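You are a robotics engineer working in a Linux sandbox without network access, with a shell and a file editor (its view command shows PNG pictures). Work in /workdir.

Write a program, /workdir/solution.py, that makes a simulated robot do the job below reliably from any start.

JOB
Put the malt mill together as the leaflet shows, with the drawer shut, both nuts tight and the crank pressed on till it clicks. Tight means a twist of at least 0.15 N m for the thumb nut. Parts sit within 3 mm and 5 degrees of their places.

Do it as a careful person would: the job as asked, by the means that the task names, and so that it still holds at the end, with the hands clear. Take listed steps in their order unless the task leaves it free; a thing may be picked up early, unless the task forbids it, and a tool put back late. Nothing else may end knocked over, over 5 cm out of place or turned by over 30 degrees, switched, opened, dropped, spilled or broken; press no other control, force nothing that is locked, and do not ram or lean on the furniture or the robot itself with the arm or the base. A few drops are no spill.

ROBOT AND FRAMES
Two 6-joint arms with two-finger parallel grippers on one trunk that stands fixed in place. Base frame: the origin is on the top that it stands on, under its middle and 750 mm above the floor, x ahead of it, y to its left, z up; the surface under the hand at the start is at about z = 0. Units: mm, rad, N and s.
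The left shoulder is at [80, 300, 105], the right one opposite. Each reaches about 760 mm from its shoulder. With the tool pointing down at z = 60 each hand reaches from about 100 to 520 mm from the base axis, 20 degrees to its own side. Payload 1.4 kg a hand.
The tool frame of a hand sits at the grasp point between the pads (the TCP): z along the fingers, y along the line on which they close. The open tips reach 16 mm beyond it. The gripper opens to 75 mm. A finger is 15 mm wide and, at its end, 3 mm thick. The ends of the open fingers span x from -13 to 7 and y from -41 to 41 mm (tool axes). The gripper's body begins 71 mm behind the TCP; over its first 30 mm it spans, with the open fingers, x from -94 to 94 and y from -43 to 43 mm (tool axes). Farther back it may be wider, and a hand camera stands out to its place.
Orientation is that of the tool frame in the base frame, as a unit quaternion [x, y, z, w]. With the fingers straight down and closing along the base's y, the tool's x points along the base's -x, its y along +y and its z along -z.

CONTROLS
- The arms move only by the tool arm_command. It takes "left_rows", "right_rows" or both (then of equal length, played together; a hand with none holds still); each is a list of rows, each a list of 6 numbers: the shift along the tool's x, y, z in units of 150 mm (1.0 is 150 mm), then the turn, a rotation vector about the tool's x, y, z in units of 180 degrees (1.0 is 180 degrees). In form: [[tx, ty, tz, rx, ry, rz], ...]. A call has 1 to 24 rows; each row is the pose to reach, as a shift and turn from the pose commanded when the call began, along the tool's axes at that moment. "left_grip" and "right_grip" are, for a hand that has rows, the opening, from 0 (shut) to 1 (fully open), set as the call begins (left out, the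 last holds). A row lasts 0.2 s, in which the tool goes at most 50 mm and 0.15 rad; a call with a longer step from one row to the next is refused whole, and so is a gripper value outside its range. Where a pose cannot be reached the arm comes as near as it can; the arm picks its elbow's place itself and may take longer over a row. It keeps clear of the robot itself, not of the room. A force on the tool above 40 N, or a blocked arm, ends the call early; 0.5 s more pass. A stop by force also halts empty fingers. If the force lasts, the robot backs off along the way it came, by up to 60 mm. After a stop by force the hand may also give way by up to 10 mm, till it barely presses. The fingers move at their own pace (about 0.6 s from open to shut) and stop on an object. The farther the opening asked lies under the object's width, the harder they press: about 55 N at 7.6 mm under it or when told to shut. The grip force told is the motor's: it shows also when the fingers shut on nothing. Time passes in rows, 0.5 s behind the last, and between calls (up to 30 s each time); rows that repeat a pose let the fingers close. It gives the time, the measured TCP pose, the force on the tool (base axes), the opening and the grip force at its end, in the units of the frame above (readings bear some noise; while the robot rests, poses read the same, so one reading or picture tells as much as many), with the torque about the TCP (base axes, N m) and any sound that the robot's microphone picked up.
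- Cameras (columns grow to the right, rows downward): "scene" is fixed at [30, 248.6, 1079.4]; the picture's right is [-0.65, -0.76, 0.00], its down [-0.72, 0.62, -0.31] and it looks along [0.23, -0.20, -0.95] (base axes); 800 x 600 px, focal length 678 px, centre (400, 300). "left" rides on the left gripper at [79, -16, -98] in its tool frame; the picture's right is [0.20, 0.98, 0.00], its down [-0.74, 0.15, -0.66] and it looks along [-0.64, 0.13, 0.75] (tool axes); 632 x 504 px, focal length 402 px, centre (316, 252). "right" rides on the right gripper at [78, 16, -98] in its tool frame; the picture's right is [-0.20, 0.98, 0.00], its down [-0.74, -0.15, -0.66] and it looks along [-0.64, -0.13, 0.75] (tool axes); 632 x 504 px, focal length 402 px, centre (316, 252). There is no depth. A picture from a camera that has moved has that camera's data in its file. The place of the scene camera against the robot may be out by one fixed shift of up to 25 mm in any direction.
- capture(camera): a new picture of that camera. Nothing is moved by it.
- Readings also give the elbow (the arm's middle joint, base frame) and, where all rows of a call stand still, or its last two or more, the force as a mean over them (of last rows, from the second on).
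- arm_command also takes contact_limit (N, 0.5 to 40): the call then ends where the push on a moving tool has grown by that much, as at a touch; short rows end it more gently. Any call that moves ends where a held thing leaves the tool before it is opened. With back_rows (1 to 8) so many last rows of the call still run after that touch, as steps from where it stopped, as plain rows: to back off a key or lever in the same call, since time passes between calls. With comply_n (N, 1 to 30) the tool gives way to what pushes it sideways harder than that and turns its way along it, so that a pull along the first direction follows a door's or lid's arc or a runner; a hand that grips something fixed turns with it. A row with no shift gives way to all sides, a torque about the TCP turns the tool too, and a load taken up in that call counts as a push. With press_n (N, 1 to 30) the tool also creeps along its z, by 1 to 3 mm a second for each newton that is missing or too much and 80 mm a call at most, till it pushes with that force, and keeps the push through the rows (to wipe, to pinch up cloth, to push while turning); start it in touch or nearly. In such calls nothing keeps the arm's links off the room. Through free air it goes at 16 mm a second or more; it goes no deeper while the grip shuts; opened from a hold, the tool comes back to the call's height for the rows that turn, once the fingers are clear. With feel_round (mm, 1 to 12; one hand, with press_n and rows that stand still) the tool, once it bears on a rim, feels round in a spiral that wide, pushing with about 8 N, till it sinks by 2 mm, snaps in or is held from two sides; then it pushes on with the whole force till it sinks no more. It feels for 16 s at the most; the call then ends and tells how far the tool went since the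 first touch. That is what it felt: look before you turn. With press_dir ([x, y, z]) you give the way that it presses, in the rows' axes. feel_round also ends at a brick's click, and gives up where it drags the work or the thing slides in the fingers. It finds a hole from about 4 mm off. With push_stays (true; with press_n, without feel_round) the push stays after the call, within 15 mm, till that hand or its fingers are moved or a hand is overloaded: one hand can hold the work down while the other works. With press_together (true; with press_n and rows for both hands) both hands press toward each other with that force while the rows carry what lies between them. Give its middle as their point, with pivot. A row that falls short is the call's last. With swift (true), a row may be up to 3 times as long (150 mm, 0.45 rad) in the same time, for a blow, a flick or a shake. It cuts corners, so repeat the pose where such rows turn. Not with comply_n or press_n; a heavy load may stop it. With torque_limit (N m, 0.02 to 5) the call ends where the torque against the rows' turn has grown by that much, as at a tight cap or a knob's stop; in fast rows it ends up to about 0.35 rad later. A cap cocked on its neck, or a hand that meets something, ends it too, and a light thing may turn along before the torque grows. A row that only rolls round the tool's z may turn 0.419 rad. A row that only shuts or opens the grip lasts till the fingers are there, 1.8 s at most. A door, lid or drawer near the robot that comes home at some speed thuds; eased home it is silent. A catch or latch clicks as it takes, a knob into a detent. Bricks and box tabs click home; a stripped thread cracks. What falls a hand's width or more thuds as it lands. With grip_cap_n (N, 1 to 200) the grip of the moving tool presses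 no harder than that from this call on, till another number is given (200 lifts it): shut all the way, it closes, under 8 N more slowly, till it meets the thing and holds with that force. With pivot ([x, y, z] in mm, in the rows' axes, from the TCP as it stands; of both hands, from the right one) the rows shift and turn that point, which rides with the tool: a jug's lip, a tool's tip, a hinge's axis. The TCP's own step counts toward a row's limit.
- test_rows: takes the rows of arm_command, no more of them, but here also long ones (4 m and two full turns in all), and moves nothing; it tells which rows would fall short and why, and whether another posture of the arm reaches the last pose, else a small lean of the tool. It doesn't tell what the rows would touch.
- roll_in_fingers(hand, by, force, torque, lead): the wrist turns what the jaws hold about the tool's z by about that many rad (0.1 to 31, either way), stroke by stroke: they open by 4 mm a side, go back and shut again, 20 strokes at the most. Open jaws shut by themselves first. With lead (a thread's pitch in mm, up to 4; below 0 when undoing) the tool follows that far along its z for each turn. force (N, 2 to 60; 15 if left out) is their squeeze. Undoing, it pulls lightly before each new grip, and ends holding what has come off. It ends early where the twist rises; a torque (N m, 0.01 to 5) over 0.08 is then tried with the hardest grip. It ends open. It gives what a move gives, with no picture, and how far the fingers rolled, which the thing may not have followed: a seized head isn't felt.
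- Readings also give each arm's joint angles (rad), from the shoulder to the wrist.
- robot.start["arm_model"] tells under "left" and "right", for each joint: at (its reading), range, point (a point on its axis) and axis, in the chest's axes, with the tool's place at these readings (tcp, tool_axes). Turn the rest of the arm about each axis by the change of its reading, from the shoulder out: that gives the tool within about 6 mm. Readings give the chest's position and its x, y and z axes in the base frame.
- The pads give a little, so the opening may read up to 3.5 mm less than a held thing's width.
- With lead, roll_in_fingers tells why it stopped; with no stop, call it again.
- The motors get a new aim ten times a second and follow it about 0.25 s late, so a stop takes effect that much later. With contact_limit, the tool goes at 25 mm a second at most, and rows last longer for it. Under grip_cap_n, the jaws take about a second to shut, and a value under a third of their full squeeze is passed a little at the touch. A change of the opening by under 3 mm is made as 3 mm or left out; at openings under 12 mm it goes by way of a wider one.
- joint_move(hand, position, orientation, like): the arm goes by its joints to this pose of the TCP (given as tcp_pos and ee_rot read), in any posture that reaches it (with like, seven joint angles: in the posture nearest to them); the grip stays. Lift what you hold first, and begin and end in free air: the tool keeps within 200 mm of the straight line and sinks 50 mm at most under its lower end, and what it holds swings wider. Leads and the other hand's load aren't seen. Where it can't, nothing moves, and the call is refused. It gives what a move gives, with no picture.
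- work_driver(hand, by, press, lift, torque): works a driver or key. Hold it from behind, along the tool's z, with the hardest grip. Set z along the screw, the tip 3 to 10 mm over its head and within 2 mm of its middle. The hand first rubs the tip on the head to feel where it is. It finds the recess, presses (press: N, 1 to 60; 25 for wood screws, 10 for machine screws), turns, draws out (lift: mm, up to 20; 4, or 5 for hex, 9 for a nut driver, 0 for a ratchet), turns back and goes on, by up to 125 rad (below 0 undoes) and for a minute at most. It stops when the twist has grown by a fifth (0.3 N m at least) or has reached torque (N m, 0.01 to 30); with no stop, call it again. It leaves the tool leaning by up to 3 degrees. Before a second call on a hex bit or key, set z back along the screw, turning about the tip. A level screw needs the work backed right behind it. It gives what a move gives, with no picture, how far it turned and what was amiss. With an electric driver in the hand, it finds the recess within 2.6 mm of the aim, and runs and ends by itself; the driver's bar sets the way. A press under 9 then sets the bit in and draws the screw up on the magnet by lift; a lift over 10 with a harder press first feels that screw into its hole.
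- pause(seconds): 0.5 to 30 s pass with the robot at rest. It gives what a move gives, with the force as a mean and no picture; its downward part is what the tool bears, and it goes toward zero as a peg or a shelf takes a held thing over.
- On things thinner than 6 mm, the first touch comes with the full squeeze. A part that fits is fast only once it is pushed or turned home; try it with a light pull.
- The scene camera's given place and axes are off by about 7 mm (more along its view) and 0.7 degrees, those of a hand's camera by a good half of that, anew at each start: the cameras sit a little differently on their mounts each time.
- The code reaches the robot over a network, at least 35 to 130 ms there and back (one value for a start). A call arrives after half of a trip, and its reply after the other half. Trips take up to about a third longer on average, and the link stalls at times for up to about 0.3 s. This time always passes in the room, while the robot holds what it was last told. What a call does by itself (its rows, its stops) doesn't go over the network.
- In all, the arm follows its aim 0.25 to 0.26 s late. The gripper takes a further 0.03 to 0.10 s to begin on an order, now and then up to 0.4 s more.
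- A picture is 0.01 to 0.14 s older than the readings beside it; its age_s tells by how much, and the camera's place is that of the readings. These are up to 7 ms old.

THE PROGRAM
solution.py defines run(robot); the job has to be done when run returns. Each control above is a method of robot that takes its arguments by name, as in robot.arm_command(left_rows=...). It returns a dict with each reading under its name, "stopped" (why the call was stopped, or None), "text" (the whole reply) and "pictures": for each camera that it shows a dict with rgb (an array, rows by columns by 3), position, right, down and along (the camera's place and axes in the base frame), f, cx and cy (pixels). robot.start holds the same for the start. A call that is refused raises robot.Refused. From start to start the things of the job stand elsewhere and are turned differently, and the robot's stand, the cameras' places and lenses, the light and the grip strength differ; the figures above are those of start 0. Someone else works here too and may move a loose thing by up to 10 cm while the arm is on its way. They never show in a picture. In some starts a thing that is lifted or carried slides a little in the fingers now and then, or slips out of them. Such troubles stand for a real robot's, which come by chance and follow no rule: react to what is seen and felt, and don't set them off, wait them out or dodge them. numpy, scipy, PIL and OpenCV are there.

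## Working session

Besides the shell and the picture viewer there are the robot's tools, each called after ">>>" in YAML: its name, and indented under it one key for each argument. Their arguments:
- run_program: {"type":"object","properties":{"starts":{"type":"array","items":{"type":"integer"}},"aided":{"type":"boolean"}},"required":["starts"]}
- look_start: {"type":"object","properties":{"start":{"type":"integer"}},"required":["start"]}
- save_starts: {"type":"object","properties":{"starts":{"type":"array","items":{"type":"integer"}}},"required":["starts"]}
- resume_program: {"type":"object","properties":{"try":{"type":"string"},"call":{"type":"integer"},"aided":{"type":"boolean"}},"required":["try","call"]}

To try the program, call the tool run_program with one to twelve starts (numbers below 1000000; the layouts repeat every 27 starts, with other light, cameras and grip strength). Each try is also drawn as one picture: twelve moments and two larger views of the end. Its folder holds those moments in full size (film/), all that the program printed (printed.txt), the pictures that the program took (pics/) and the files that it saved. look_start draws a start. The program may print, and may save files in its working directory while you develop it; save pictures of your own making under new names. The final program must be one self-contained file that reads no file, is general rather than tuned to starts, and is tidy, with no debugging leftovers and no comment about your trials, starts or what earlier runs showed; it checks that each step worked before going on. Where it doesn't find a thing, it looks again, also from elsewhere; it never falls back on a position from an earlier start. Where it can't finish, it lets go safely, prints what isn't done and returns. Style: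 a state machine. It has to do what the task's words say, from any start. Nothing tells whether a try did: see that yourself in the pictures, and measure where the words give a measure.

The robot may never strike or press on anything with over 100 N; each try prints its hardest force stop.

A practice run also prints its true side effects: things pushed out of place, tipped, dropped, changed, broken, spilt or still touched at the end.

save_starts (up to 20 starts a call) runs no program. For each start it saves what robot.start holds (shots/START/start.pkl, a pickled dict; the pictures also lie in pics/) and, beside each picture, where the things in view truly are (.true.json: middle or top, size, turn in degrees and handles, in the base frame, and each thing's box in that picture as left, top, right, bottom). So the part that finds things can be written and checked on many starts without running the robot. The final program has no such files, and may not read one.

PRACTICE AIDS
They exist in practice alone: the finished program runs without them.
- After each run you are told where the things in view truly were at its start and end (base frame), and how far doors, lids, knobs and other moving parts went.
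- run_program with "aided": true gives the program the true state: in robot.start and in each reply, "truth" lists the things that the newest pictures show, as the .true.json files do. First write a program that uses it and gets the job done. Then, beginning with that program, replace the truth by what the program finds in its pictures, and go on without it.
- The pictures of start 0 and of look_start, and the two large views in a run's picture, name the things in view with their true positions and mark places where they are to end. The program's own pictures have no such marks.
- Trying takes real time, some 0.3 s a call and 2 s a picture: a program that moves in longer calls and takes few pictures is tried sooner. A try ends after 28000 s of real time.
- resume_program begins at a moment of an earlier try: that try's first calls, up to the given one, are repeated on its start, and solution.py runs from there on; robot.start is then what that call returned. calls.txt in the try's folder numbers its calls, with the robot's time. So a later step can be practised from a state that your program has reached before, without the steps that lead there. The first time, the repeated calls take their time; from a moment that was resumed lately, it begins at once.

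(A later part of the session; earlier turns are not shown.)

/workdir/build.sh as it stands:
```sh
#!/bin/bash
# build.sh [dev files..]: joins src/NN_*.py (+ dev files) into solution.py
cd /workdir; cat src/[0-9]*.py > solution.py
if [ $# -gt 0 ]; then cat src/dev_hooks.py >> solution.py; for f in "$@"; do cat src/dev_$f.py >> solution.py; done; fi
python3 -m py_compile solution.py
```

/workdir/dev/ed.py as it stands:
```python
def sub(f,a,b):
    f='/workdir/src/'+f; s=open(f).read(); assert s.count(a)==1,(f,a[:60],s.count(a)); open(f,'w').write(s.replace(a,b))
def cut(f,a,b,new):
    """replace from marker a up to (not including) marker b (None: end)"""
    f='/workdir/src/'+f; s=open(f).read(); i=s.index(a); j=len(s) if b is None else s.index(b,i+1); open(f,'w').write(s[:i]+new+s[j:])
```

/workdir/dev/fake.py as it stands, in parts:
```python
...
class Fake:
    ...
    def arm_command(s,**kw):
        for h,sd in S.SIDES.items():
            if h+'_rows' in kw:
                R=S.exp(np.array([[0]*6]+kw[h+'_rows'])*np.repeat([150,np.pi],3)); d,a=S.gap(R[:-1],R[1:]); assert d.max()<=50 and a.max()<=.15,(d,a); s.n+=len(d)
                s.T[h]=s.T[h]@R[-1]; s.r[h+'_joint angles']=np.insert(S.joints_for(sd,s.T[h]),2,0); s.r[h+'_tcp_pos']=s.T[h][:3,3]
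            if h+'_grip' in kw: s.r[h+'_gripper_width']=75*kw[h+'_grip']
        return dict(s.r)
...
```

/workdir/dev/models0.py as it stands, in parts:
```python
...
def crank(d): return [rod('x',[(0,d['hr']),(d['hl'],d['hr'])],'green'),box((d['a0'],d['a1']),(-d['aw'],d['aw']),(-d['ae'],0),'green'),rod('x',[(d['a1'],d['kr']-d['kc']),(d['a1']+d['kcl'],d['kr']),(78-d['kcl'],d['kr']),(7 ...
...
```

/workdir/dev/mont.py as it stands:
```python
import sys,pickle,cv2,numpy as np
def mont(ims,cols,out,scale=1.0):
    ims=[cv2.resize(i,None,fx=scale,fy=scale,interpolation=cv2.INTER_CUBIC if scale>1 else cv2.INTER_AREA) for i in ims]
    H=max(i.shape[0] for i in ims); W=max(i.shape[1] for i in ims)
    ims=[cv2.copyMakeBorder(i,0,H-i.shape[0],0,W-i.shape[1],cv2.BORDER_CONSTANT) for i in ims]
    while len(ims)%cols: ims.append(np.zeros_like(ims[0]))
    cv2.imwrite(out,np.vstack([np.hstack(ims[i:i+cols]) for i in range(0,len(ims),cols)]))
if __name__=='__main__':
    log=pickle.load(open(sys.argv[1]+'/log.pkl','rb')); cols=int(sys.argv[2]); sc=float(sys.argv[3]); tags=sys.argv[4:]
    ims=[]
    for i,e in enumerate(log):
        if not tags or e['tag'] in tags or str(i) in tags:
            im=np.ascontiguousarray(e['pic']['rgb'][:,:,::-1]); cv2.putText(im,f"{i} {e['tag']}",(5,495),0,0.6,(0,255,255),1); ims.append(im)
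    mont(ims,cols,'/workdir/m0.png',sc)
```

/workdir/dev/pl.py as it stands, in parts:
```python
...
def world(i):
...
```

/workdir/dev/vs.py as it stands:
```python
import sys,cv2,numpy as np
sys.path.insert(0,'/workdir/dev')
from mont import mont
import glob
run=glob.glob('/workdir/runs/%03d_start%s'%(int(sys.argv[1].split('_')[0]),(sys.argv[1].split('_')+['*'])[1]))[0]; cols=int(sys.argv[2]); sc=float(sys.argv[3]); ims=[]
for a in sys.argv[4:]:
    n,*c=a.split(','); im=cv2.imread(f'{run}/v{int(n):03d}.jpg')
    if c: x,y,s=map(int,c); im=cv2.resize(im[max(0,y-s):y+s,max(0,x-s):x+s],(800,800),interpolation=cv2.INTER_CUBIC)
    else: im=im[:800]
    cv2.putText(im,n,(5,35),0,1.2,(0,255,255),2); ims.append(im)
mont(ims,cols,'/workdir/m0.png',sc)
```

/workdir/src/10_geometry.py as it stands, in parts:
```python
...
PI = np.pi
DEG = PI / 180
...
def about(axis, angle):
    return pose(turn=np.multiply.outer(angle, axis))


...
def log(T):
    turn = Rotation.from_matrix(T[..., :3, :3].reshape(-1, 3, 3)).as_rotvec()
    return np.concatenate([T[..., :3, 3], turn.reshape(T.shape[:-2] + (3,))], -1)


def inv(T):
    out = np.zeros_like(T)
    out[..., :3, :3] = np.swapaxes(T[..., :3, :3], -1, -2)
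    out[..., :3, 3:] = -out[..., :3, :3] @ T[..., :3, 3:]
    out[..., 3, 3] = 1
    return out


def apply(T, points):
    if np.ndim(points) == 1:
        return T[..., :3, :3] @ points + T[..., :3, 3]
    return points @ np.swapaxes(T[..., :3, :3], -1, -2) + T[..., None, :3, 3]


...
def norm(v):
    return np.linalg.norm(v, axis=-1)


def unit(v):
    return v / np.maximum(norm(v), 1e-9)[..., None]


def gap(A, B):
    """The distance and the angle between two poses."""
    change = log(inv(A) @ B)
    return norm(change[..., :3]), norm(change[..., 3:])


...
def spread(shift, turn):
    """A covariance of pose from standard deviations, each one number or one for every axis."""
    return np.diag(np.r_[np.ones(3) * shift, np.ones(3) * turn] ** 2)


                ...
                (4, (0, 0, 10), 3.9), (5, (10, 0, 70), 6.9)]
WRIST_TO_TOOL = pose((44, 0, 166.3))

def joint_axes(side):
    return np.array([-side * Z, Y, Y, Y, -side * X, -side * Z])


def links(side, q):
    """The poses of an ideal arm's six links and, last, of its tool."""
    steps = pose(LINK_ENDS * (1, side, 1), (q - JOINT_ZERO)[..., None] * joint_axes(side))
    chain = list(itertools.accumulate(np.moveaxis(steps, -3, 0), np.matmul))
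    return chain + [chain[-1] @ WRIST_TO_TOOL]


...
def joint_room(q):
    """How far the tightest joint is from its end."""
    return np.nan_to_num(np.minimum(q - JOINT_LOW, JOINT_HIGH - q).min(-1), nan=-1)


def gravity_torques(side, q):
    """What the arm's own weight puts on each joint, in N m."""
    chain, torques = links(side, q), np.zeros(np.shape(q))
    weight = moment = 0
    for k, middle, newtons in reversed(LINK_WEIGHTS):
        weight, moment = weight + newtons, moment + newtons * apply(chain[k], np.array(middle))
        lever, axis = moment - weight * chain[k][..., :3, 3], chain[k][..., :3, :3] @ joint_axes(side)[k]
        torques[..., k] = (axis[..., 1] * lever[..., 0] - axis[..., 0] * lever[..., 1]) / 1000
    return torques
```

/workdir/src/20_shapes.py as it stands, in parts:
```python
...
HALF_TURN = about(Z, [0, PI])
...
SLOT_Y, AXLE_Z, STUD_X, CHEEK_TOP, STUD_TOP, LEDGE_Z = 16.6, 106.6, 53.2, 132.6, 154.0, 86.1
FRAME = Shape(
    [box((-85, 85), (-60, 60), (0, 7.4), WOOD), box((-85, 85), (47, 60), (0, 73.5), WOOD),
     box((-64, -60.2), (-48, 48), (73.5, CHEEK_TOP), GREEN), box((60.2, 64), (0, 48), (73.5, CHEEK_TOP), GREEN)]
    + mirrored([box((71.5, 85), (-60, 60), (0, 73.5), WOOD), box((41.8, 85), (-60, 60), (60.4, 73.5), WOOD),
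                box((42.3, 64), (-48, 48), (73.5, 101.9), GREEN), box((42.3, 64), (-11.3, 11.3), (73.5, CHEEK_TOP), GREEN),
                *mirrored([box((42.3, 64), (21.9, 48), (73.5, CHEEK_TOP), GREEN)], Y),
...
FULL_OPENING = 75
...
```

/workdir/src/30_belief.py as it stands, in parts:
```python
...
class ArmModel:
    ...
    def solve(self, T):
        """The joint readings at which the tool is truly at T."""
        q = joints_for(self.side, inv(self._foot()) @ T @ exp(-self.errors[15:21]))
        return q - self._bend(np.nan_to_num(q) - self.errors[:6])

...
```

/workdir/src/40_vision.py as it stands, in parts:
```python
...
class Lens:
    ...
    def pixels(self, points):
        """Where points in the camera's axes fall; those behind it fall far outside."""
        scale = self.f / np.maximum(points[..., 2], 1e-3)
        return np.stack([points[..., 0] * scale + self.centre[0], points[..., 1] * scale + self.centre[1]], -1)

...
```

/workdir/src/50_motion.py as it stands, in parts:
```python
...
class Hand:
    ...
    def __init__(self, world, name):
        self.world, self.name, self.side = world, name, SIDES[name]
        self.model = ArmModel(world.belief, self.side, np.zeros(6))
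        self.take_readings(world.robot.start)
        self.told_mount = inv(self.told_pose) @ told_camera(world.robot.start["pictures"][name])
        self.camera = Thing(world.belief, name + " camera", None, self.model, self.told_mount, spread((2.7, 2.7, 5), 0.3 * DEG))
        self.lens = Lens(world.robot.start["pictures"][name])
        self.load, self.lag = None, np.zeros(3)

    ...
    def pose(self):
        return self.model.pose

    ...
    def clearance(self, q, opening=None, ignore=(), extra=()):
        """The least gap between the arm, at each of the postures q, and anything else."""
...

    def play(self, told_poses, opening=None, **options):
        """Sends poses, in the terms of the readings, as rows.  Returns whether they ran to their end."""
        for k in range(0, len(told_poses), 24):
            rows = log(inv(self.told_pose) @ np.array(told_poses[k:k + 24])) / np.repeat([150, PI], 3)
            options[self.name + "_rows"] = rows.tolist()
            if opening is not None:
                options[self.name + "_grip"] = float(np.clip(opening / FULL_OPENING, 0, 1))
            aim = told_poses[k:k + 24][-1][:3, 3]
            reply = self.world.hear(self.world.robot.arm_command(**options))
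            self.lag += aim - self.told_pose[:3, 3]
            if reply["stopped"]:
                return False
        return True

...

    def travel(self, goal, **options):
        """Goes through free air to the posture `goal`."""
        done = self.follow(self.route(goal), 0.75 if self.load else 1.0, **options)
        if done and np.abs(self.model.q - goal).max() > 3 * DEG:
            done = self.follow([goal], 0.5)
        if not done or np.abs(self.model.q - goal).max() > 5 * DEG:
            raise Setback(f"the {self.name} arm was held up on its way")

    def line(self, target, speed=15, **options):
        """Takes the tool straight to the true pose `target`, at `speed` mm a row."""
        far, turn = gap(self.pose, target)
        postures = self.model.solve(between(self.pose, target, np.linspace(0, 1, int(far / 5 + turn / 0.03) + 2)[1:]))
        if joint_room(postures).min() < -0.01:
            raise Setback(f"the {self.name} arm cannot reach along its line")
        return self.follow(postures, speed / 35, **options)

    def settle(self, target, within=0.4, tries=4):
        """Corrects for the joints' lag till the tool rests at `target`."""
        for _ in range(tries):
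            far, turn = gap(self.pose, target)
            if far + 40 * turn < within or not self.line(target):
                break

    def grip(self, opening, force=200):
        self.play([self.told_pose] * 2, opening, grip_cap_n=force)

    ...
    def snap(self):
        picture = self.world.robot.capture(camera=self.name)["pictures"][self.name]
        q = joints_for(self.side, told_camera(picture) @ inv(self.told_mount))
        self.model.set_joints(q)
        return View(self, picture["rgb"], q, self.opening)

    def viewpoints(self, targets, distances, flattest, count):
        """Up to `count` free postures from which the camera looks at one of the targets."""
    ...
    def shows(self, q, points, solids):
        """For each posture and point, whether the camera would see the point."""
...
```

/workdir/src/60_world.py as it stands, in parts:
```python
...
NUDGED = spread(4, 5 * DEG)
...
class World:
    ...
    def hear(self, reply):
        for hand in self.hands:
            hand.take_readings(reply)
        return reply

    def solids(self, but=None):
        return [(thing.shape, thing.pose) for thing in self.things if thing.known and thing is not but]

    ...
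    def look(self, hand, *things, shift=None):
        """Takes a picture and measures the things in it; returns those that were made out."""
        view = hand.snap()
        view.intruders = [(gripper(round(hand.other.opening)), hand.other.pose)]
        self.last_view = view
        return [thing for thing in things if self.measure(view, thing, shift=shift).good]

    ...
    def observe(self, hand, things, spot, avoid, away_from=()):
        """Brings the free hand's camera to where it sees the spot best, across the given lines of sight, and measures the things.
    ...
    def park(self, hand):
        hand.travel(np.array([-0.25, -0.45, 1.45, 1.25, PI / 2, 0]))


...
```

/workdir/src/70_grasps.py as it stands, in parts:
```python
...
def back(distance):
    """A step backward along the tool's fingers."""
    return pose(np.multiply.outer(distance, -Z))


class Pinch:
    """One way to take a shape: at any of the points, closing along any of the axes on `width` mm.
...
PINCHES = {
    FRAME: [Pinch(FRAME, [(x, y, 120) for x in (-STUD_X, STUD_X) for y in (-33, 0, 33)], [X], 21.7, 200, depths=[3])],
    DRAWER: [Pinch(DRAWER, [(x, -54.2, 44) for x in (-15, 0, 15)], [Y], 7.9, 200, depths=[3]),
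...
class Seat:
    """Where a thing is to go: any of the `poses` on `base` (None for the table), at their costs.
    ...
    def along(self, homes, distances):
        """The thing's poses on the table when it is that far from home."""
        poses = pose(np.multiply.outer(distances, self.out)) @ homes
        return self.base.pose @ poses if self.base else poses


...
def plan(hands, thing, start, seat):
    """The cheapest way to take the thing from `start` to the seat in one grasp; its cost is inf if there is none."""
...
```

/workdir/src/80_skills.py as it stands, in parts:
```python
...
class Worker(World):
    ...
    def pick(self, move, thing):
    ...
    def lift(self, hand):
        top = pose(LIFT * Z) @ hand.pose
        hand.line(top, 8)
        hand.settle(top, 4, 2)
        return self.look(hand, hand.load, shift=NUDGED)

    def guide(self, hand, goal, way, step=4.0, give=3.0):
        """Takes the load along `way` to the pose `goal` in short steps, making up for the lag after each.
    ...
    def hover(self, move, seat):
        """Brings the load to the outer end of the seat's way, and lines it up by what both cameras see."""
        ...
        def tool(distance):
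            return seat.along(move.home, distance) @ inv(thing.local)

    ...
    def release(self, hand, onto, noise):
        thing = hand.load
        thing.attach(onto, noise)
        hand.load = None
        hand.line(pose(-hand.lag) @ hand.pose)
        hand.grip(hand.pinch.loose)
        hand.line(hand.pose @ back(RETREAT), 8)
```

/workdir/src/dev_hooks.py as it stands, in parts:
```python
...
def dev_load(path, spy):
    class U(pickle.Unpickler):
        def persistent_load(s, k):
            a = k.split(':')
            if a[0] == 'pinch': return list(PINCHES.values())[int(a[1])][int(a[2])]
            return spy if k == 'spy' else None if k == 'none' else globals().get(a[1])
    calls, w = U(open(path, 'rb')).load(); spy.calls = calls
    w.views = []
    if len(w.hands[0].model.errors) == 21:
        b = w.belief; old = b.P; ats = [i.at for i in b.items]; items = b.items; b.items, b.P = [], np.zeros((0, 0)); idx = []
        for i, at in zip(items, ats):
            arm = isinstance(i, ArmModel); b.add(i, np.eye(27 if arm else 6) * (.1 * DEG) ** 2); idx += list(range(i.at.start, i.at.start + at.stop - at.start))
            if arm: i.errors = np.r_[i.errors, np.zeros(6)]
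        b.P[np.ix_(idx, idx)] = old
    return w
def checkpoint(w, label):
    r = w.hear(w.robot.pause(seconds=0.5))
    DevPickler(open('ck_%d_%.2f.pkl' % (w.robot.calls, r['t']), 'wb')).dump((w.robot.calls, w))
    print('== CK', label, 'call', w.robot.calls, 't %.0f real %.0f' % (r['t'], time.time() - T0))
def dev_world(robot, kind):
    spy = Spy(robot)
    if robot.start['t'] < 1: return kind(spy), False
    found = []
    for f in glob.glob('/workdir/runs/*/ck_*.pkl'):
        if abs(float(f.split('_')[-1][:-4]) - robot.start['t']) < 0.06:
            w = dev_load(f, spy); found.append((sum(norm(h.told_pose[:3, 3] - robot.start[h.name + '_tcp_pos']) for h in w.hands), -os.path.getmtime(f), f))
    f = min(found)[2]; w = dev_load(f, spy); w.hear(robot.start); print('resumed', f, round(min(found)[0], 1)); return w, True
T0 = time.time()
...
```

>>> resume_program:
  try: "018_start0"
  call: 158

```text
start 0: the program ran to its end; ended at 333 s after 33 calls; force stops 0; side effects: malt nut1 is still touched; picture: runs/020_start0/film.png
truly, at the start (base frame, mm): malt mill frame middle [344.0, 25.0, 77.0], turned 21.0 degrees; short roller middle [265.0, -267.0, 30.0], turned -90.0 degrees; drive roller middle [288.0, -332.0, 30.0], turned -90.0 degrees; bearing cap middle [440.0, -200.0, 28.0], turned -90.0 degrees; bearing cap middle [440.0, -255.0, 28.0], turned -90.0 degrees; mill hopper middle [404.0, 217.0, 80.0], turned -94.0 degrees; hopper lid middle [450.0, 407.0, 36.0], turned -103.0 degrees; grist drawer middle [244.0, 274.0, 36.0], turned -94.0 degrees; thumb nut middle [395.0, -145.0, 9.0], turned 5.0 degrees; thumb nut middle [333.0, -191.0, 16.0], turned -26.0 degrees; mill crank middle [442.0, -344.0, 19.0], turned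 0.0 degrees; roller board middle [350.0, -275.0, 20.0], turned -90.0 degrees; hopper board middle [329.0, 298.0, 9.0], turned -94.0 degrees; malt mill leaflet middle [639.0, 73.0, 133.0], turned -94.0 degrees
truly, at the end (base frame, mm): malt mill frame middle [344.0, 24.0, 77.0], turned 21.0 degrees; short roller middle [338.0, 40.0, 108.0], turned -69.0 degrees; drive roller middle [372.0, 17.0, 108.0], turned -69.0 degrees; bearing cap middle [440.0, -200.0, 28.0], turned -90.0 degrees; bearing cap middle [295.0, 6.0, 130.0], turned 20.0 degrees; mill hopper middle [404.0, 217.0, 80.0], turned -94.0 degrees; hopper lid middle [450.0, 407.0, 36.0], turned -103.0 degrees; grist drawer middle [244.0, 274.0, 36.0], turned -94.0 degrees; thumb nut middle [395.0, -145.0, 9.0], turned 5.0 degrees; thumb nut middle [295.0, 6.0, 162.0], turned -155.0 degrees; mill crank middle [441.0, -344.0, 19.0], turned 0.0 degrees; hopper board middle [329.0, 298.0, 9.0], turned -94.0 degrees; roller board middle [350.0, -275.0, 20.0], turned -90.0 degrees; malt mill leaflet middle [639.0, 73.0, 133.0], turned -94.0 degrees
resumed /workdir/runs/018_start0/ck_158_277.70.pkl 0.3
nut 1 2.97680064344858 right [ 2.7 -4.8 11.9 -1.3 -2.3 -0.4]
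    see 162 r nut 1 q 0.70 a 63 slack 4.0 [-1.5  0.5  0.4  0.5 -0.4 -0. ] 
    see 164 r nut 1 q 0.63 a 65 slack 1.9 [-0.4  0.9  0.1  0.1  0.3 -0. ] 
   gripped nut 1 20.3 21
    see 170 r nut 1 q 0.56 a 48 slack 2.3 [-0.1 -0.2  0.1 -0.5  0.6 -0. ] 
    see 174 r frame q 0.56 a 282 slack 2.1 [-0.1 -0.1  0.  -0.1  0.2  0.1] 
    see 174 r nut 1 q 0.47 a 48 slack 0.9 [-0.3  0.2  0.3 -0.1  0.2  0. ] 
    see 177 l frame q 0.57 a 174 slack 2.3 [-1.2 -0.7 -0.4  0.   0.2 -0.1] 
    see 177 l nut 1 q 0.00 a 0 slack 1.7 [0. 0. 0. 0. 0. 0.] BAD
    see 178 r frame q 0.51 a 291 slack 1.7 [ 0.1 -0.7 -0.2  0.   0.1 -0.1] 
    see 178 r nut 1 q 0.52 a 48 slack 0.8 [-0.3  0.   0.1 -0.7  0.8  0. ] 
== CK hover call 181 t 325 real 57
      left 8.5 off [0.2 0.4 0. ] 0.3 lag [0. 0. 0.] F [-0. -1. -1.]
      left 8.3 off [-0.   0.2  0. ] 0.1 lag [ 0.1 -0.1 -1.3] F [0. 1. 0.]
      left 6.8 off [-0.5 -0.6  0. ] 0.4 lag [ 0.5  0.6 -1.4] F [ 1. -1. -1.]
      left 4.3 off [-0.4 -0.   0. ] 0.4 lag [ 0.8  0.3 -0.6] F [0. 3. 0.]
      left 2.3 off [-0.3 -0.3  0. ] 0.4 lag [ 0.9  0.5 -0.2] F [0. 2. 0.]
      left 0.4 off [-0.9  0.8  0. ] 0.1 lag [ 1.7 -0.4  0.2] F [1. 3. 1.]
      left 0.6 off [-0.3  0.   0. ] 0.5 lag [ 1.6 -0.2 -0.2] F [1. 3. 2.]
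      left 0.0 off [0.8 0.8 0. ] 0.6 lag [ 0.7 -1.1 -0.1] F [-1. -2. -1.]
0.01725481287891739
    see 189 r frame q 0.47 a 284 slack 1.7 [ 0.8 -1.5  0.1 -0.  -0.1 -0.2] 
    see 189 r nut 1 q 0.28 a 48 slack 0.7 [ 0.2 -0.3  0.1  0.4 -0.1  0. ] BAD
    see 190 l frame q 0.61 a 165 slack 1.5 [-0.4 -0.3 -0.1  0.   0.   0. ] 
    see 190 l nut 1 q 0.00 a 0 slack 1.1 [0. 0. 0. 0. 0. 0.] BAD
[-52.2   0.1 158.9   0.    0.   -2.6]
== CK on stud call 191 t 332 real 72
```

```bash
cd /workdir; python3 dev/vs.py 20 2 .55 178 189 177 190
```

```text
(no output)
```

View /workdir/m0.png

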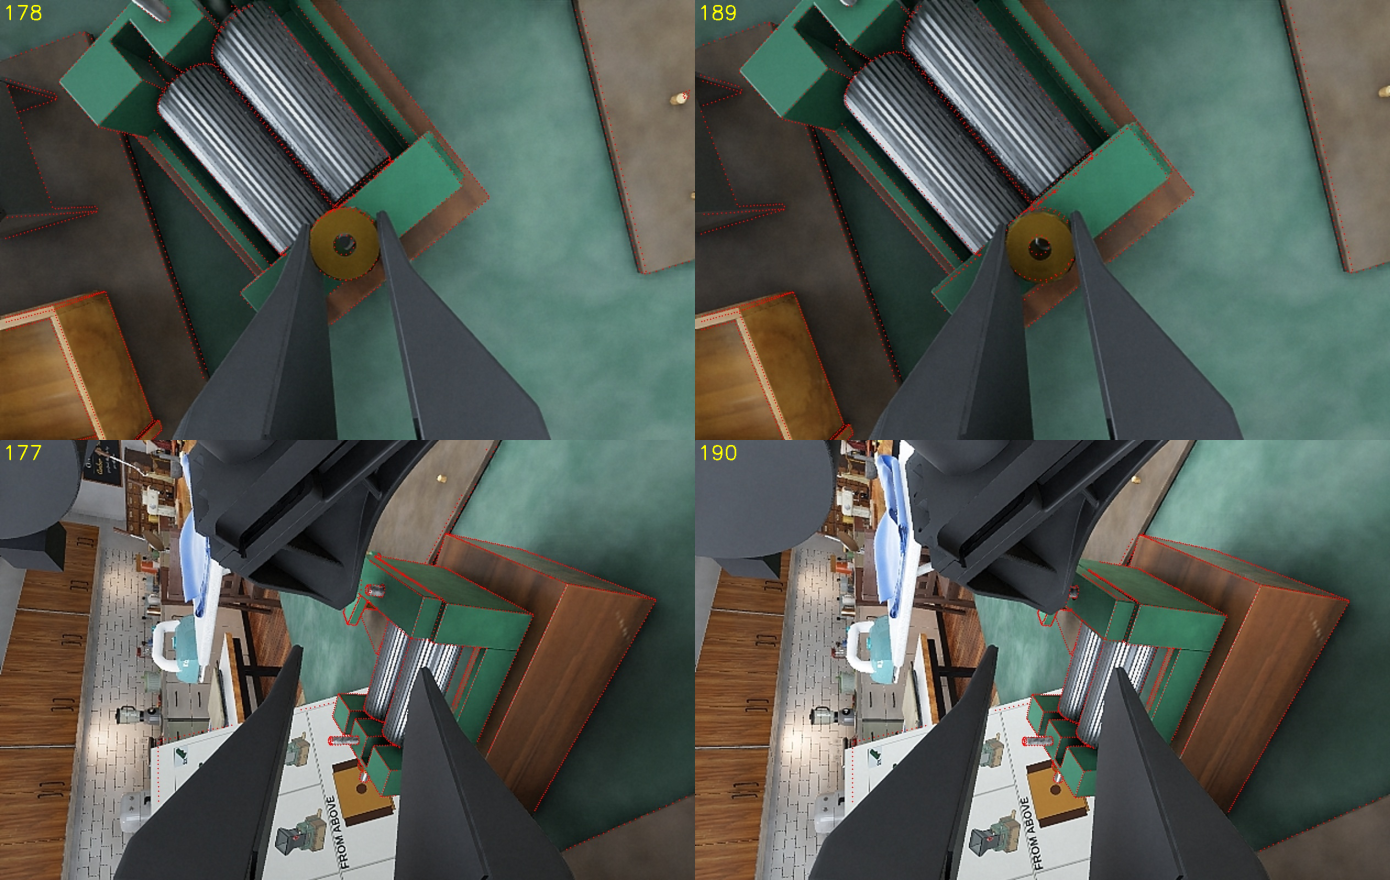

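```bash
cd /workdir; cat > src/dev_b.py <<'E'
def nut_truth(r): return [(t['centre'], t['yaw'], t['tilt'], {a: b for a, b in t.items() if a not in ('centre', 'yaw', 'tilt', 'name', 'box', 'size')}) for t in r.now if 'nut' in t['name'] and t['centre'][2] > 100]
def run(robot):
    w, resumed = dev_world(robot, Worker); f = w.frame; h = w.hands[1]; t = h.load
    c = apply(f.pose, np.array([-STUD_X, 0, 160])); T0 = h.pose
    turned = lambda a, dz=0: pose(c + dz * Z, np.multiply.outer(a, Z)) @ pose(-c) @ T0
    A = np.arange(-180, 181, 10); print(A[joint_room(h.model.solve(turned(A * DEG))) > 0.02])
    w.observe(h.other, [f], c - 5 * Z, h.model.solve(T0[None]), [T0[:3, 1]])
    for a, dz in ((0, -2), (-20, -2), (-40, -3), (-60, -3)):
        h.line(turned(a * DEG, dz), 5); h.settle(turned(a * DEG, dz), 1, 1); w.look(h, f, t); print(a, h.pose[:3, 3] - turned(a * DEG)[:3, 3], h.force, h.torque * 10, nut_truth(w.robot))
    h.grip(32); w.look(h, f); w.look(h.other, f); print(nut_truth(w.robot))
    checkpoint(w, 'turned')
E
./build.sh b
```

```text
(no output)
```

>>> resume_program:
  try: "020_start0"
  call: 191
  aided: true

```text
start 0: the program crashed; ended at 336 s after 5 calls; force stops 0; side effects: malt nut1 is still touched; picture: runs/021_start0/film.png
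truly, at the start (base frame, mm): malt mill frame middle [344.0, 25.0, 77.0], turned 21.0 degrees; short roller middle [265.0, -267.0, 30.0], turned -90.0 degrees; drive roller middle [288.0, -332.0, 30.0], turned -90.0 degrees; bearing cap middle [440.0, -200.0, 28.0], turned -90.0 degrees; bearing cap middle [440.0, -255.0, 28.0], turned -90.0 degrees; mill hopper middle [404.0, 217.0, 80.0], turned -94.0 degrees; hopper lid middle [450.0, 407.0, 36.0], turned -103.0 degrees; grist drawer middle [244.0, 274.0, 36.0], turned -94.0 degrees; thumb nut middle [395.0, -145.0, 9.0], turned 5.0 degrees; thumb nut middle [333.0, -191.0, 16.0], turned -26.0 degrees; mill crank middle [442.0, -344.0, 19.0], turned 0.0 degrees; roller board middle [350.0, -275.0, 20.0], turned -90.0 degrees; hopper board middle [329.0, 298.0, 9.0], turned -94.0 degrees; malt mill leaflet middle [639.0, 73.0, 133.0], turned -94.0 degrees
truly, at the end (base frame, mm): malt mill frame middle [344.0, 24.0, 77.0], turned 21.0 degrees; short roller middle [338.0, 40.0, 108.0], turned -69.0 degrees; drive roller middle [372.0, 17.0, 108.0], turned -69.0 degrees; bearing cap middle [440.0, -200.0, 28.0], turned -90.0 degrees; bearing cap middle [295.0, 6.0, 130.0], turned 20.0 degrees; mill hopper middle [404.0, 217.0, 80.0], turned -94.0 degrees; hopper lid middle [450.0, 407.0, 36.0], turned -103.0 degrees; grist drawer middle [244.0, 274.0, 36.0], turned -94.0 degrees; thumb nut middle [395.0, -145.0, 9.0], turned 5.0 degrees; thumb nut middle [294.0, 6.0, 160.0], turned -154.0 degrees; mill crank middle [441.0, -344.0, 19.0], turned 0.0 degrees; hopper board middle [329.0, 298.0, 9.0], turned -94.0 degrees; roller board middle [350.0, -275.0, 20.0], turned -90.0 degrees; malt mill leaflet middle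 [639.0, 73.0, 133.0], turned -94.0 degrees
resumed /workdir/runs/020_start0/ck_191_332.50.pkl 0.3
[-10   0  10 120 130]
    see 193 l frame q 0.60 a 152 slack 2.0 [ 1.2  0.7 -0.2  0.1  0.   0.2] 
    see 196 r frame q 0.58 a 241 slack 1.5 [ 0.4 -0.9  0.2  0.  -0.1 -0.1] 
    see 196 r nut 1 q 0.34 a 48 slack 0.7 [ 0.3 -0.4 -0.1  0.3 -0.2 -0. ] 
0 [ 0.7 -1.3 -1. ] [-0.4  1.8  3.1] [ 0.2  0.6 -0.2] [([294.0, 6.0, 160.0], -154.0, 6, {'foot_top_z': [151.0, 169.0]})]
Traceback (most recent call last):
  File "solution.py", line 1670, in run
    h.line(turned(a * DEG, dz), 5); h.settle(turned(a * DEG, dz), 1, 1); w.look(h, f, t); print(a, h.pose[:3, 3] - turned(a * DEG)[:3, 3], h.force, h.torque * 10, nut_truth(w.robot))
    ~~~~~~^^^^^^^^^^^^^^^^^^^^^^^^
  File "solution.py", line 989, in line
    raise Setback(f"the {self.name} arm cannot reach along its line")
<run_path>.Setback: the right arm cannot reach along its line
```

```bash
cd /workdir; cat > src/dev_b.py <<'E'
def closeup(w, h, spot, way, name):
    q = h.viewpoints([spot], (110, 220), 88 * DEG, 4000); s = (h.model.tool(q) @ h.camera.local)[:, :3, 3] - spot
    ok = h.shows(q, spot[None] + 2 * way, w.solids())[:, 0]
    k = np.argmax(ok * (unit(s) @ way + 0.6) / norm(s) ** .5); h.travel(q[k]); v = h.snap(); print(name, unit(s[k]) @ way, norm(s[k]))
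    p = v.lens.pixels(apply(inv(v.camera), spot)).astype(int); im = np.pad(v.rgb, ((70, 70), (70, 70), (0, 0)))[p[1]:p[1] + 140, p[0]:p[0] + 140, ::-1]
    return cv2.resize(im, None, fx=4, fy=4, interpolation=cv2.INTER_CUBIC)
def run(robot):
    w, resumed = dev_world(robot, Worker); f = w.frame; l, r = w.hands
    w.park(l); c = w.crank
    ims = [closeup(w, r, c.pose[:3, 3], -c.pose[:3, 0], 'socket'), closeup(w, r, apply(w.rollers[0].pose, 100 * X), unit(f.pose[:3, 0] - f.pose[:3, 1] * .3), 'tip')]
    w.park(r); ims.append(closeup(w, l, apply(w.rollers[0].pose, 100 * X), f.pose[:3, 0], 'tip'))
    cv2.imwrite('/workdir/m0.png', np.hstack(ims))
E
./build.sh b
```

```text
(no output)
```

>>> resume_program:
  try: "018_start0"
  call: 158

```text
start 0: the program ran to its end; ended at 319 s after 10 calls; force stops 0; side effects: none; picture: runs/022_start0/film.png
truly, at the start (base frame, mm): malt mill frame middle [344.0, 25.0, 77.0], turned 21.0 degrees; short roller middle [265.0, -267.0, 30.0], turned -90.0 degrees; drive roller middle [288.0, -332.0, 30.0], turned -90.0 degrees; bearing cap middle [440.0, -200.0, 28.0], turned -90.0 degrees; bearing cap middle [440.0, -255.0, 28.0], turned -90.0 degrees; mill hopper middle [404.0, 217.0, 80.0], turned -94.0 degrees; hopper lid middle [450.0, 407.0, 36.0], turned -103.0 degrees; grist drawer middle [244.0, 274.0, 36.0], turned -94.0 degrees; thumb nut middle [395.0, -145.0, 9.0], turned 5.0 degrees; thumb nut middle [333.0, -191.0, 16.0], turned -26.0 degrees; mill crank middle [442.0, -344.0, 19.0], turned 0.0 degrees; roller board middle [350.0, -275.0, 20.0], turned -90.0 degrees; hopper board middle [329.0, 298.0, 9.0], turned -94.0 degrees; malt mill leaflet middle [639.0, 73.0, 133.0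], turned -94.0 degrees
truly, at the end (base frame, mm): malt mill frame middle [344.0, 25.0, 77.0], turned 21.0 degrees; short roller middle [338.0, 39.0, 108.0], turned -69.0 degrees; drive roller middle [373.0, 17.0, 108.0], turned -69.0 degrees; bearing cap middle [440.0, -200.0, 28.0], turned -90.0 degrees; bearing cap middle [294.0, 6.0, 130.0], turned 21.0 degrees; mill hopper middle [404.0, 217.0, 80.0], turned -94.0 degrees; hopper lid middle [450.0, 407.0, 36.0], turned -103.0 degrees; grist drawer middle [244.0, 274.0, 36.0], turned -94.0 degrees; thumb nut middle [395.0, -145.0, 9.0], turned 5.0 degrees; thumb nut middle [333.0, -191.0, 16.0], turned -26.0 degrees; mill crank middle [441.0, -344.0, 19.0], turned 0.0 degrees; malt mill leaflet middle [639.0, 73.0, 133.0], turned -94.0 degrees; hopper board middle [329.0, 298.0, 9.0], turned -94.0 degrees; roller board middle [350.0, -275.0, 20.0], turned -90.0 degrees
resumed /workdir/runs/018_start0/ck_158_277.70.pkl 0.3
socket 0.9546043481723342 161.38706924787138
tip -0.27169287128768854 219.2068299431592
tip -0.6521964622484195 213.99390506188521
```

View /workdir/m0.png

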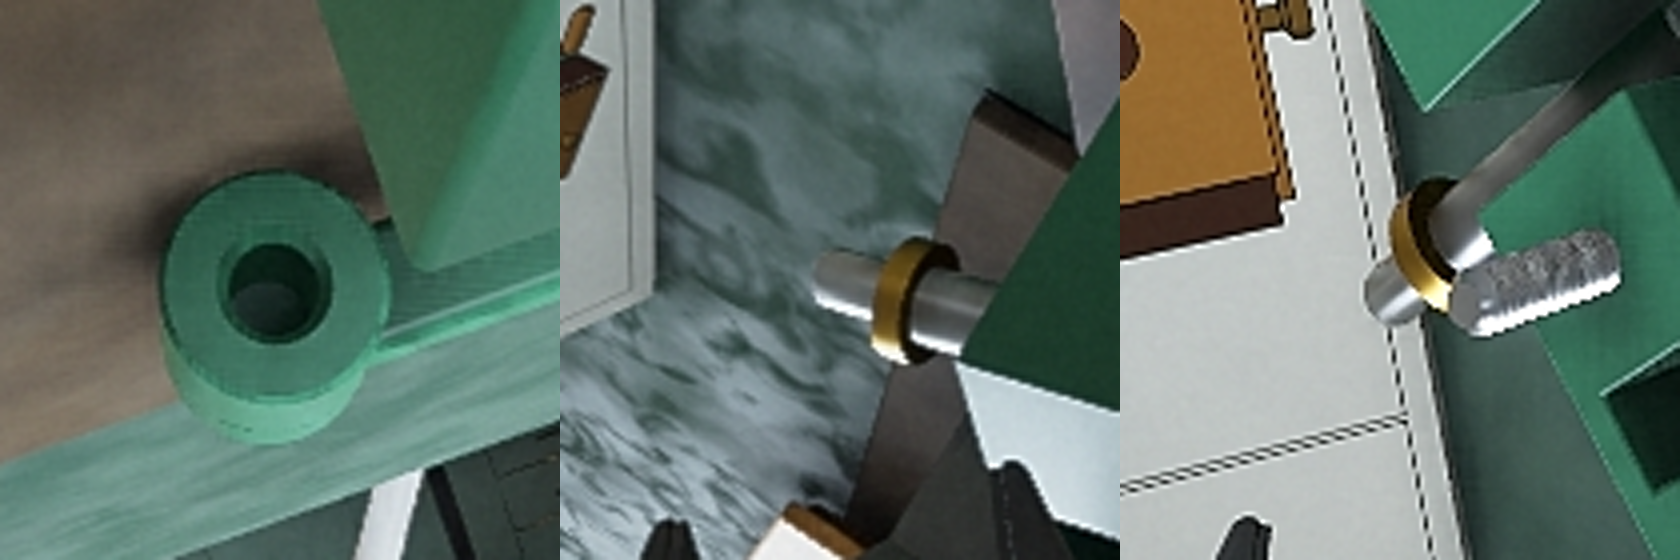

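```bash
cd /workdir; cat > src/dev_b.py <<'E'
def tr(r, n): return [(t['centre'], t['yaw'], t['tilt']) for t in r.now if n in t['name']]
def run(robot):
    w, resumed = dev_world(robot, Worker); f = w.frame; t = w.crank
    seat = Seat(f, pose((92.3, -SLOT_Y, AXLE_Z)) @ about(X, np.arange(24) * PI / 12), (18, 0, 0))
    m = plan(w.hands, t, t.pose, seat); h = m.hand; print(t.name, m.cost, m.hand.name, m.grasp, (f.pose @ m.home @ m.grasp)[:3, 2])
    w.park(m.hand.other)
    w.pick(m, t); w.lift(m.hand)
    w.hover(m, seat); checkpoint(w, 'hover')
    way = -f.pose[:3, 0]
    print(w.guide(h, seat.along(m.home, 0), way, 2, 4))
    w.look(h, f, t); w.look(h.other, f, t); print(log(inv(m.home) @ inv(f.pose) @ t.pose) * np.repeat([1, 57.3], 3))
    checkpoint(w, 'on shaft')
E
./build.sh b
```

```text
(no output)
```

>>> resume_program:
  try: "018_start0"
  call: 158

```text
start 0: the program crashed; ended at 296 s after 12 calls; force stops 0; side effects: malt crank is still touched; picture: runs/023_start0/film.png
truly, at the start (base frame, mm): malt mill frame middle [344.0, 25.0, 77.0], turned 21.0 degrees; short roller middle [265.0, -267.0, 30.0], turned -90.0 degrees; drive roller middle [288.0, -332.0, 30.0], turned -90.0 degrees; bearing cap middle [440.0, -200.0, 28.0], turned -90.0 degrees; bearing cap middle [440.0, -255.0, 28.0], turned -90.0 degrees; mill hopper middle [404.0, 217.0, 80.0], turned -94.0 degrees; hopper lid middle [450.0, 407.0, 36.0], turned -103.0 degrees; grist drawer middle [244.0, 274.0, 36.0], turned -94.0 degrees; thumb nut middle [395.0, -145.0, 9.0], turned 5.0 degrees; thumb nut middle [333.0, -191.0, 16.0], turned -26.0 degrees; mill crank middle [442.0, -344.0, 19.0], turned 0.0 degrees; roller board middle [350.0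, -275.0, 20.0], turned -90.0 degrees; hopper board middle [329.0, 298.0, 9.0], turned -94.0 degrees; malt mill leaflet middle [639.0, 73.0, 133.0], turned -94.0 degrees
truly, at the end (base frame, mm): malt mill frame middle [344.0, 25.0, 77.0], turned 21.0 degrees; short roller middle [338.0, 39.0, 108.0], turned -69.0 degrees; drive roller middle [373.0, 17.0, 108.0], turned -69.0 degrees; bearing cap middle [440.0, -200.0, 28.0], turned -90.0 degrees; bearing cap middle [294.0, 6.0, 130.0], turned 21.0 degrees; mill hopper middle [404.0, 217.0, 80.0], turned -94.0 degrees; hopper lid middle [450.0, 407.0, 36.0], turned -103.0 degrees; grist drawer middle [244.0, 274.0, 36.0], turned -94.0 degrees; thumb nut middle [395.0, -145.0, 9.0], turned 5.0 degrees; thumb nut middle [333.0, -191.0, 16.0], turned -26.0 degrees; mill crank middle [441.0, -344.0, 55.0], turned 0.0 degrees; roller board middle [350.0, -275.0, 20.0], turned -90.0 degrees; hopper board middle [329.0, 298.0, 9.0], turned -94.0 degrees; malt mill leaflet middle [639.0, 73.0, 133.0], turned -94.0 degrees
resumed /workdir/runs/018_start0/ck_158_277.70.pkl 0.3
crank 4.484739349359575 right [[  0.   -1.    0.   16.3]
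 [ -0.5   0.   -0.9   8.7]
 [  0.9   0.   -0.5 -35. ]
 [  0.    0.    0.    1. ]] [-0.3  0.9 -0.3]
    see 161 r crank q 0.52 a 193 slack 4.5 [-0.8  0.4  2.   0.2 -0.3 -0.8] 
    see 163 r crank q 0.48 a 180 slack 1.8 [-0.3 -0.4 -0.1  0.1  0.5 -0.2] 
   gripped crank 7.5 6.6
    see 170 r crank q 0.57 a 136 slack 3.6 [-0.2 -0.3 -0.8  0.   0.   0.1] 
Traceback (most recent call last):
  File "solution.py", line 1669, in run
    w.hover(m, seat); checkpoint(w, 'hover')
    ~~~~~~~^^^^^^^^^
  File "solution.py", line 1558, in hover
    hand.travel(hand.model.solve(tool(seat.length + 10)))
    ~~~~~~~~~~~^^^^^^^^^^^^^^^^^^^^^^^^^^^^^^^^^^^^^^^^^^
  File "solution.py", line 978, in travel
    done = self.follow(self.route(goal), 0.75 if self.load else 1.0, **options)
                       ~~~~~~~~~~^^^^^^
  File "solution.py", line 918, in route
    if free(start, goal):
       ~~~~^^^^^^^^^^^^^
  File "solution.py", line 914, in free
    steps = np.linspace(a, b, int(np.abs(b - a) @ (45, 45, 35, 25, 20, 12)) + 2)
                              ~~~^^^^^^^^^^^^^^^^^^^^^^^^^^^^^^^^^^^^^^^^^^
ValueError: cannot convert float NaN to integer
```

```bash
cd /workdir
cat > src/dev_b.py <<'E'
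def tr(r, n): return [(t['centre'], t['yaw'], t['tilt']) for t in r.now if n in t['name']]
def run(robot):
    w, resumed = dev_world(robot, Worker); f = w.frame; h = w.hands[0]
    down = about(Y, PI)
    G = np.array([pose((x, 0, z)) @ s @ down @ about(Y, a * DEG) for x in range(-30, 31, 3) for z in range(80, 100, 3) for s in HALF_TURN for a in range(-30, 31, 5)])
    q = h.model.solve(f.pose @ G); q2 = h.model.solve(f.pose @ G @ back(70)); ok = (joint_room(q) > .1) & (joint_room(q2) > .02); G, q = G[ok], q[ok]
    room = h.clearance(q, 44); k = np.argmax(np.minimum(room, 4) - .1 * G[:, 2, 3] - 5 * np.abs(G[:, 0, 2])); g = G[k]; print(g, room[k], q[k] / DEG)
    h.travel(h.model.solve(f.pose @ g @ back(70)), opening=30); w.look(h, f, shift=NUDGED); h.line(f.pose @ g @ back(25)); w.look(h, f); h.line(f.pose @ g); h.settle(f.pose @ g, 1, 2)
    checkpoint(w, 'in hole')
    h.grip(75); h.grip(75); print(h.opening, w.robot.last['left_grasp_force'])
    def show(goal):
        w.look(h, f, shift=spread((8, 8, 1), (.02, .02, .1))); print(log(inv(goal) @ h.pose) * np.repeat([1, 57.3], 3), h.force, h.torque * 10, round(h.opening, 1), tr(w.robot, 'frame'))
    F0 = f.pose.copy(); T0 = h.pose
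    for a in (4, 8, 12, 16, 20, 30, 40):
        goal = F0 @ about(Z, a * DEG) @ inv(F0) @ T0; h.line(goal, 5); show(goal)
    checkpoint(w, 'turned')
TRACE = None
E
./build.sh b
```

```text
(no output)
```

>>> resume_program:
  try: "011_start0"
  call: 55
  aided: true

```text
start 0: the program ran to its end; ended at 177 s after 25 calls; force stops 0; side effects: malt frame is still touched; picture: runs/024_start0/film.png
truly, at the start (base frame, mm): malt mill frame middle [344.0, 25.0, 77.0], turned 21.0 degrees; short roller middle [265.0, -267.0, 30.0], turned -90.0 degrees; drive roller middle [288.0, -332.0, 30.0], turned -90.0 degrees; bearing cap middle [440.0, -200.0, 28.0], turned -90.0 degrees; bearing cap middle [440.0, -255.0, 28.0], turned -90.0 degrees; mill hopper middle [404.0, 217.0, 80.0], turned -94.0 degrees; hopper lid middle [450.0, 407.0, 36.0], turned -103.0 degrees; grist drawer middle [244.0, 274.0, 36.0], turned -94.0 degrees; thumb nut middle [395.0, -145.0, 9.0], turned 5.0 degrees; thumb nut middle [333.0, -191.0, 16.0], turned -26.0 degrees; mill crank middle [442.0, -344.0, 19.0], turned 0.0 degrees; roller board middle [350.0, -275.0, 20.0], turned -90.0 degrees; hopper board middle [329.0, 298.0, 9.0], turned -94.0 degrees; malt mill leaflet middle [639.0, 73.0, 133.0], turned -94.0 degrees
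truly, at the end (base frame, mm): malt mill frame middle [343.0, 22.0, 77.0], turned 43.0 degrees; short roller middle [265.0, -267.0, 30.0], turned -90.0 degrees; drive roller middle [288.0, -332.0, 30.0], turned -90.0 degrees; bearing cap middle [440.0, -200.0, 28.0], turned -90.0 degrees; bearing cap middle [440.0, -255.0, 28.0], turned -90.0 degrees; mill hopper middle [404.0, 217.0, 80.0], turned -94.0 degrees; hopper lid middle [450.0, 407.0, 36.0], turned -103.0 degrees; grist drawer middle [244.0, 274.0, 36.0], turned -94.0 degrees; thumb nut middle [395.0, -145.0, 9.0], turned 5.0 degrees; thumb nut middle [333.0, -191.0, 16.0], turned -26.0 degrees; mill crank middle [442.0, -344.0, 19.0], turned 0.0 degrees; roller board middle [350.0, -275.0, 20.0], turned -90.0 degrees; hopper board middle [329.0, 298.0, 9.0], turned -94.0 degrees; malt mill leaflet middle [639.0, 73.0, 133.0], turned -94.0 degrees
resumed /workdir/runs/011_start0/ck_55_136.20.pkl 0.4
[[ -1.    0.    0.2 -18. ]
 [  0.    1.    0.    0. ]
 [ -0.2   0.   -1.   80. ]
 [  0.    0.    0.    1. ]] 3.8610729217529296 [ 44.6  27.7  78.7  70.6 101.8  66.9]
== CK in hole call 63 t 147 real 28
50.2 0.0
[-1.1  1.   0.7  0.4 -0.2  3.6] [-3.2  5.9 -1.2] [-9.6 -4.3 -6. ] 50.2 [([344.0, 24.0, 77.0], 21.0, 0)]
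[1.1 0.2 0.4 0.5 0.2 3.5] [0.3 2.6 0.5] [ -7.2  -1.9 -12.3] 50.2 [([343.0, 21.0, 77.0], 25.0, 0)]
[-0.4  0.5 -0.9 -0.2 -0.2 -0.1] [-0.5  1.7  2.2] [ -0.7  -1.3 -11.8] 51.0 [([343.0, 22.0, 77.0], 31.0, 0)]
[-0.6  0.8 -1.2 -0.1 -0.3  0.2] [-1.6  5.4  5.6] [-10.   -6.3 -11.9] 51.3 [([343.0, 23.0, 77.0], 33.0, 0)]
[-1.1  1.5 -1.   0.3 -0.3  2.4] [-1.9  2.4 11.1] [  1.6  -1.5 -16.4] 51.3 [([343.0, 23.0, 77.0], 35.0, 0)]
[-1.   1.6 -4.2 -0.5  0.5 -2.5] [-1.8  2.9 19.5] [ -2.4  -5.2 -11.7] 52.2 [([343.0, 22.0, 77.0], 43.0, 0)]
[ 0.7  5.6 -2.4 -0.9  0.5  2.2] [ 0.   5.  25.4] [ -3.4   0.4 -15.8] 52.5 [([343.0, 22.0, 77.0], 43.0, 0)]
== CK turned call 80 t 177 real 67
```

```bash
cd /workdir/dev; python3 - <<'E'
from ed import *
f='10_geometry.py'
sub(f,"WRIST_TO_TOOL =","JOINT_STIFFNESS = np.array([320, 380, 340, 20, 13, 10])\nWRIST_TO_TOOL =")
sub(f,'''def gravity_torques(''','''def sprung(side, q, force, point, torque=np.zeros(3)):
    """How far the soft joints must be aimed beyond q to put a force on the point, and a torque (N m) beside it."""
    return np.stack([(apply(about(Z, 0) * 0 + T, axis) - T[..., :3, 3]) * (np.cross(point - T[..., :3, 3], force) / 1000 + torque)
                     for T, axis in zip(links(side, q), joint_axes(side))], -2).sum(-1) / JOINT_STIFFNESS


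def gravity_torques(''')
sub(f,"(apply(about(Z, 0) * 0 + T, axis) - T[..., :3, 3]) * (","T[..., :3, :3] @ axis * (")
f='50_motion.py'
sub(f,"self.load, self.lag = None, np.zeros(3)","self.load, self.lag, self.spring = None, np.zeros(3), np.zeros(6)")
cut(f,"    def play(self","    def travel(",'''    def play(self, postures, springs=None, opening=None, **options):
        """Sends the postures as rows, each aimed beyond by its spring.  Returns whether they ran to their end.

        Rows count from the last aim, so the lag that the arm has now is made up for.
        """
        springs = np.broadcast_to(self.spring if springs is None else springs, np.shape(postures))
        for k in range(0, len(postures), 24):
            q, spring = postures[k:k + 24], springs[k:k + 24]
            rows = log(inv(links(self.side, self.model.q + self.spring)[-1]) @ links(self.side, q + spring)[-1])
            options[self.name + "_rows"] = (rows / np.repeat([150, PI], 3)).tolist()
            if opening is not None:
                options[self.name + "_grip"] = float(np.clip(opening / FULL_OPENING, 0, 1))
            reply = self.world.hear(self.world.robot.arm_command(**options))
            self.lag += links(self.side, q[-1])[-1][:3, 3] - self.told_pose[:3, 3]
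            self.spring = spring[-1] * (not reply["stopped"])
            if reply["stopped"]:
                return False
        return True

    def follow(self, postures, pace=1.0, **options):
        """Moves through the postures, easing in and out; at pace 1 the tool goes 35 mm a row."""
        dense = np.vstack([np.linspace(a, b, int(norm(b - a) * 100) + 2) for a, b in itertools.pairwise([self.model.q, *postures])])
        tools = links(self.side, dense)[-1]
        far, turn = gap(tools[:-1], tools[1:])
        gone = np.r_[0, np.cumsum(np.maximum(far / 35, turn / 0.11) / pace)]
        rows = int(gone[-1] * 1.15 + 1.7)
        shares = np.arange(1, rows + 1) / rows
        marks = gone[-1] * (shares - 0.14 * np.sin(2 * PI * shares) / (2 * PI))
        return self.play(np.stack([np.interp(marks, gone, column) for column in dense.T], -1), **options)

    def bear(self, spring, rows=6):
        """Stays where it is while its push changes to that of `spring`."""
        return self.play(np.tile(self.model.q, (rows, 1)), np.linspace(self.spring, spring, rows + 1)[1:])

''')
sub(f,"self.play([self.told_pose] * 2, opening, grip_cap_n=force)","self.play(np.tile(self.model.q, (2, 1)), opening=opening, grip_cap_n=force)")
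sub('70_grasps.py',"[Pinch(FRAME, [(x, y, 120) for x in (-STUD_X, STUD_X) for y in (-33, 0, 33)], [X], 21.7, 200, depths=[3])]","[Pinch(FRAME, [(x, y, 68) for x in range(-24, 25, 6) for y in (-46.8, 46.8)], [Y], 26.5, 200, spare=6, depths=[7])]")
sub('dev_hooks.py',"    w.views = []\n","    w.views = []\n    for h in w.hands: h.__dict__.setdefault('spring', np.zeros(6))\n")
E
cd ..; cat > src/dev_b.py <<'E'
def tr(r, n): return [(t['centre'], t['yaw'], t['tilt']) for t in r.now if n in t['name']]
def run(robot):
    w, resumed = dev_world(robot, Worker); f = w.frame
    end = pose((200, 30, 0), (0, 0, 75 * DEG))
    m = plan(w.hands, f, f.pose, Seat(None, end, (0, 0, 1))); h = m.hand; print(m.cost, h.name, m.grasp)
    w.pick(m, f); checkpoint(w, 'frame held')
    T0 = f.pose; d = end[:3, 3] - T0[:3, 3]; d[2] = 0; a = log(inv(T0) @ end)[5]
    size = np.hypot(norm(d), 100 * a); F = 11 * d / size; M = 11 * 10 * a / size * Z; n = int(size / 4); print(F, M)
    S = np.arange(n + 1) / n; P = pose(np.outer(S, d)) @ T0 @ about(Z, S * a)
    def springs(P, q): return sprung(h.side, q, F, P[..., :3, 3] + 70 * Z, M)
    h.bear(springs(T0, h.model.q))
    def show(goal):
        fit = w.look(h, f, shift=spread((3, 3, 1), (.03, .03, .05))); print(log(inv(goal) @ f.pose) * np.repeat([1, 57.3], 3), h.force, h.torque * 10, round(h.opening, 1), tr(w.robot, 'frame'), len(fit))
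    show(T0)
    for k in range(1, n + 1, 6):
        q = h.model.solve(P[k:k + 6] @ inv(f.local)); h.play(q, springs(P[k:k + 6], q)); show(P[k:k + 6][-1])
    h.bear(np.zeros(6)); show(end)
    h.lag[:] = 0; w.release(h, None, spread(1, .01)); show(end)
    checkpoint(w, 'moved')
TRACE = None
E
./build.sh b
```

```text
(no output)
```

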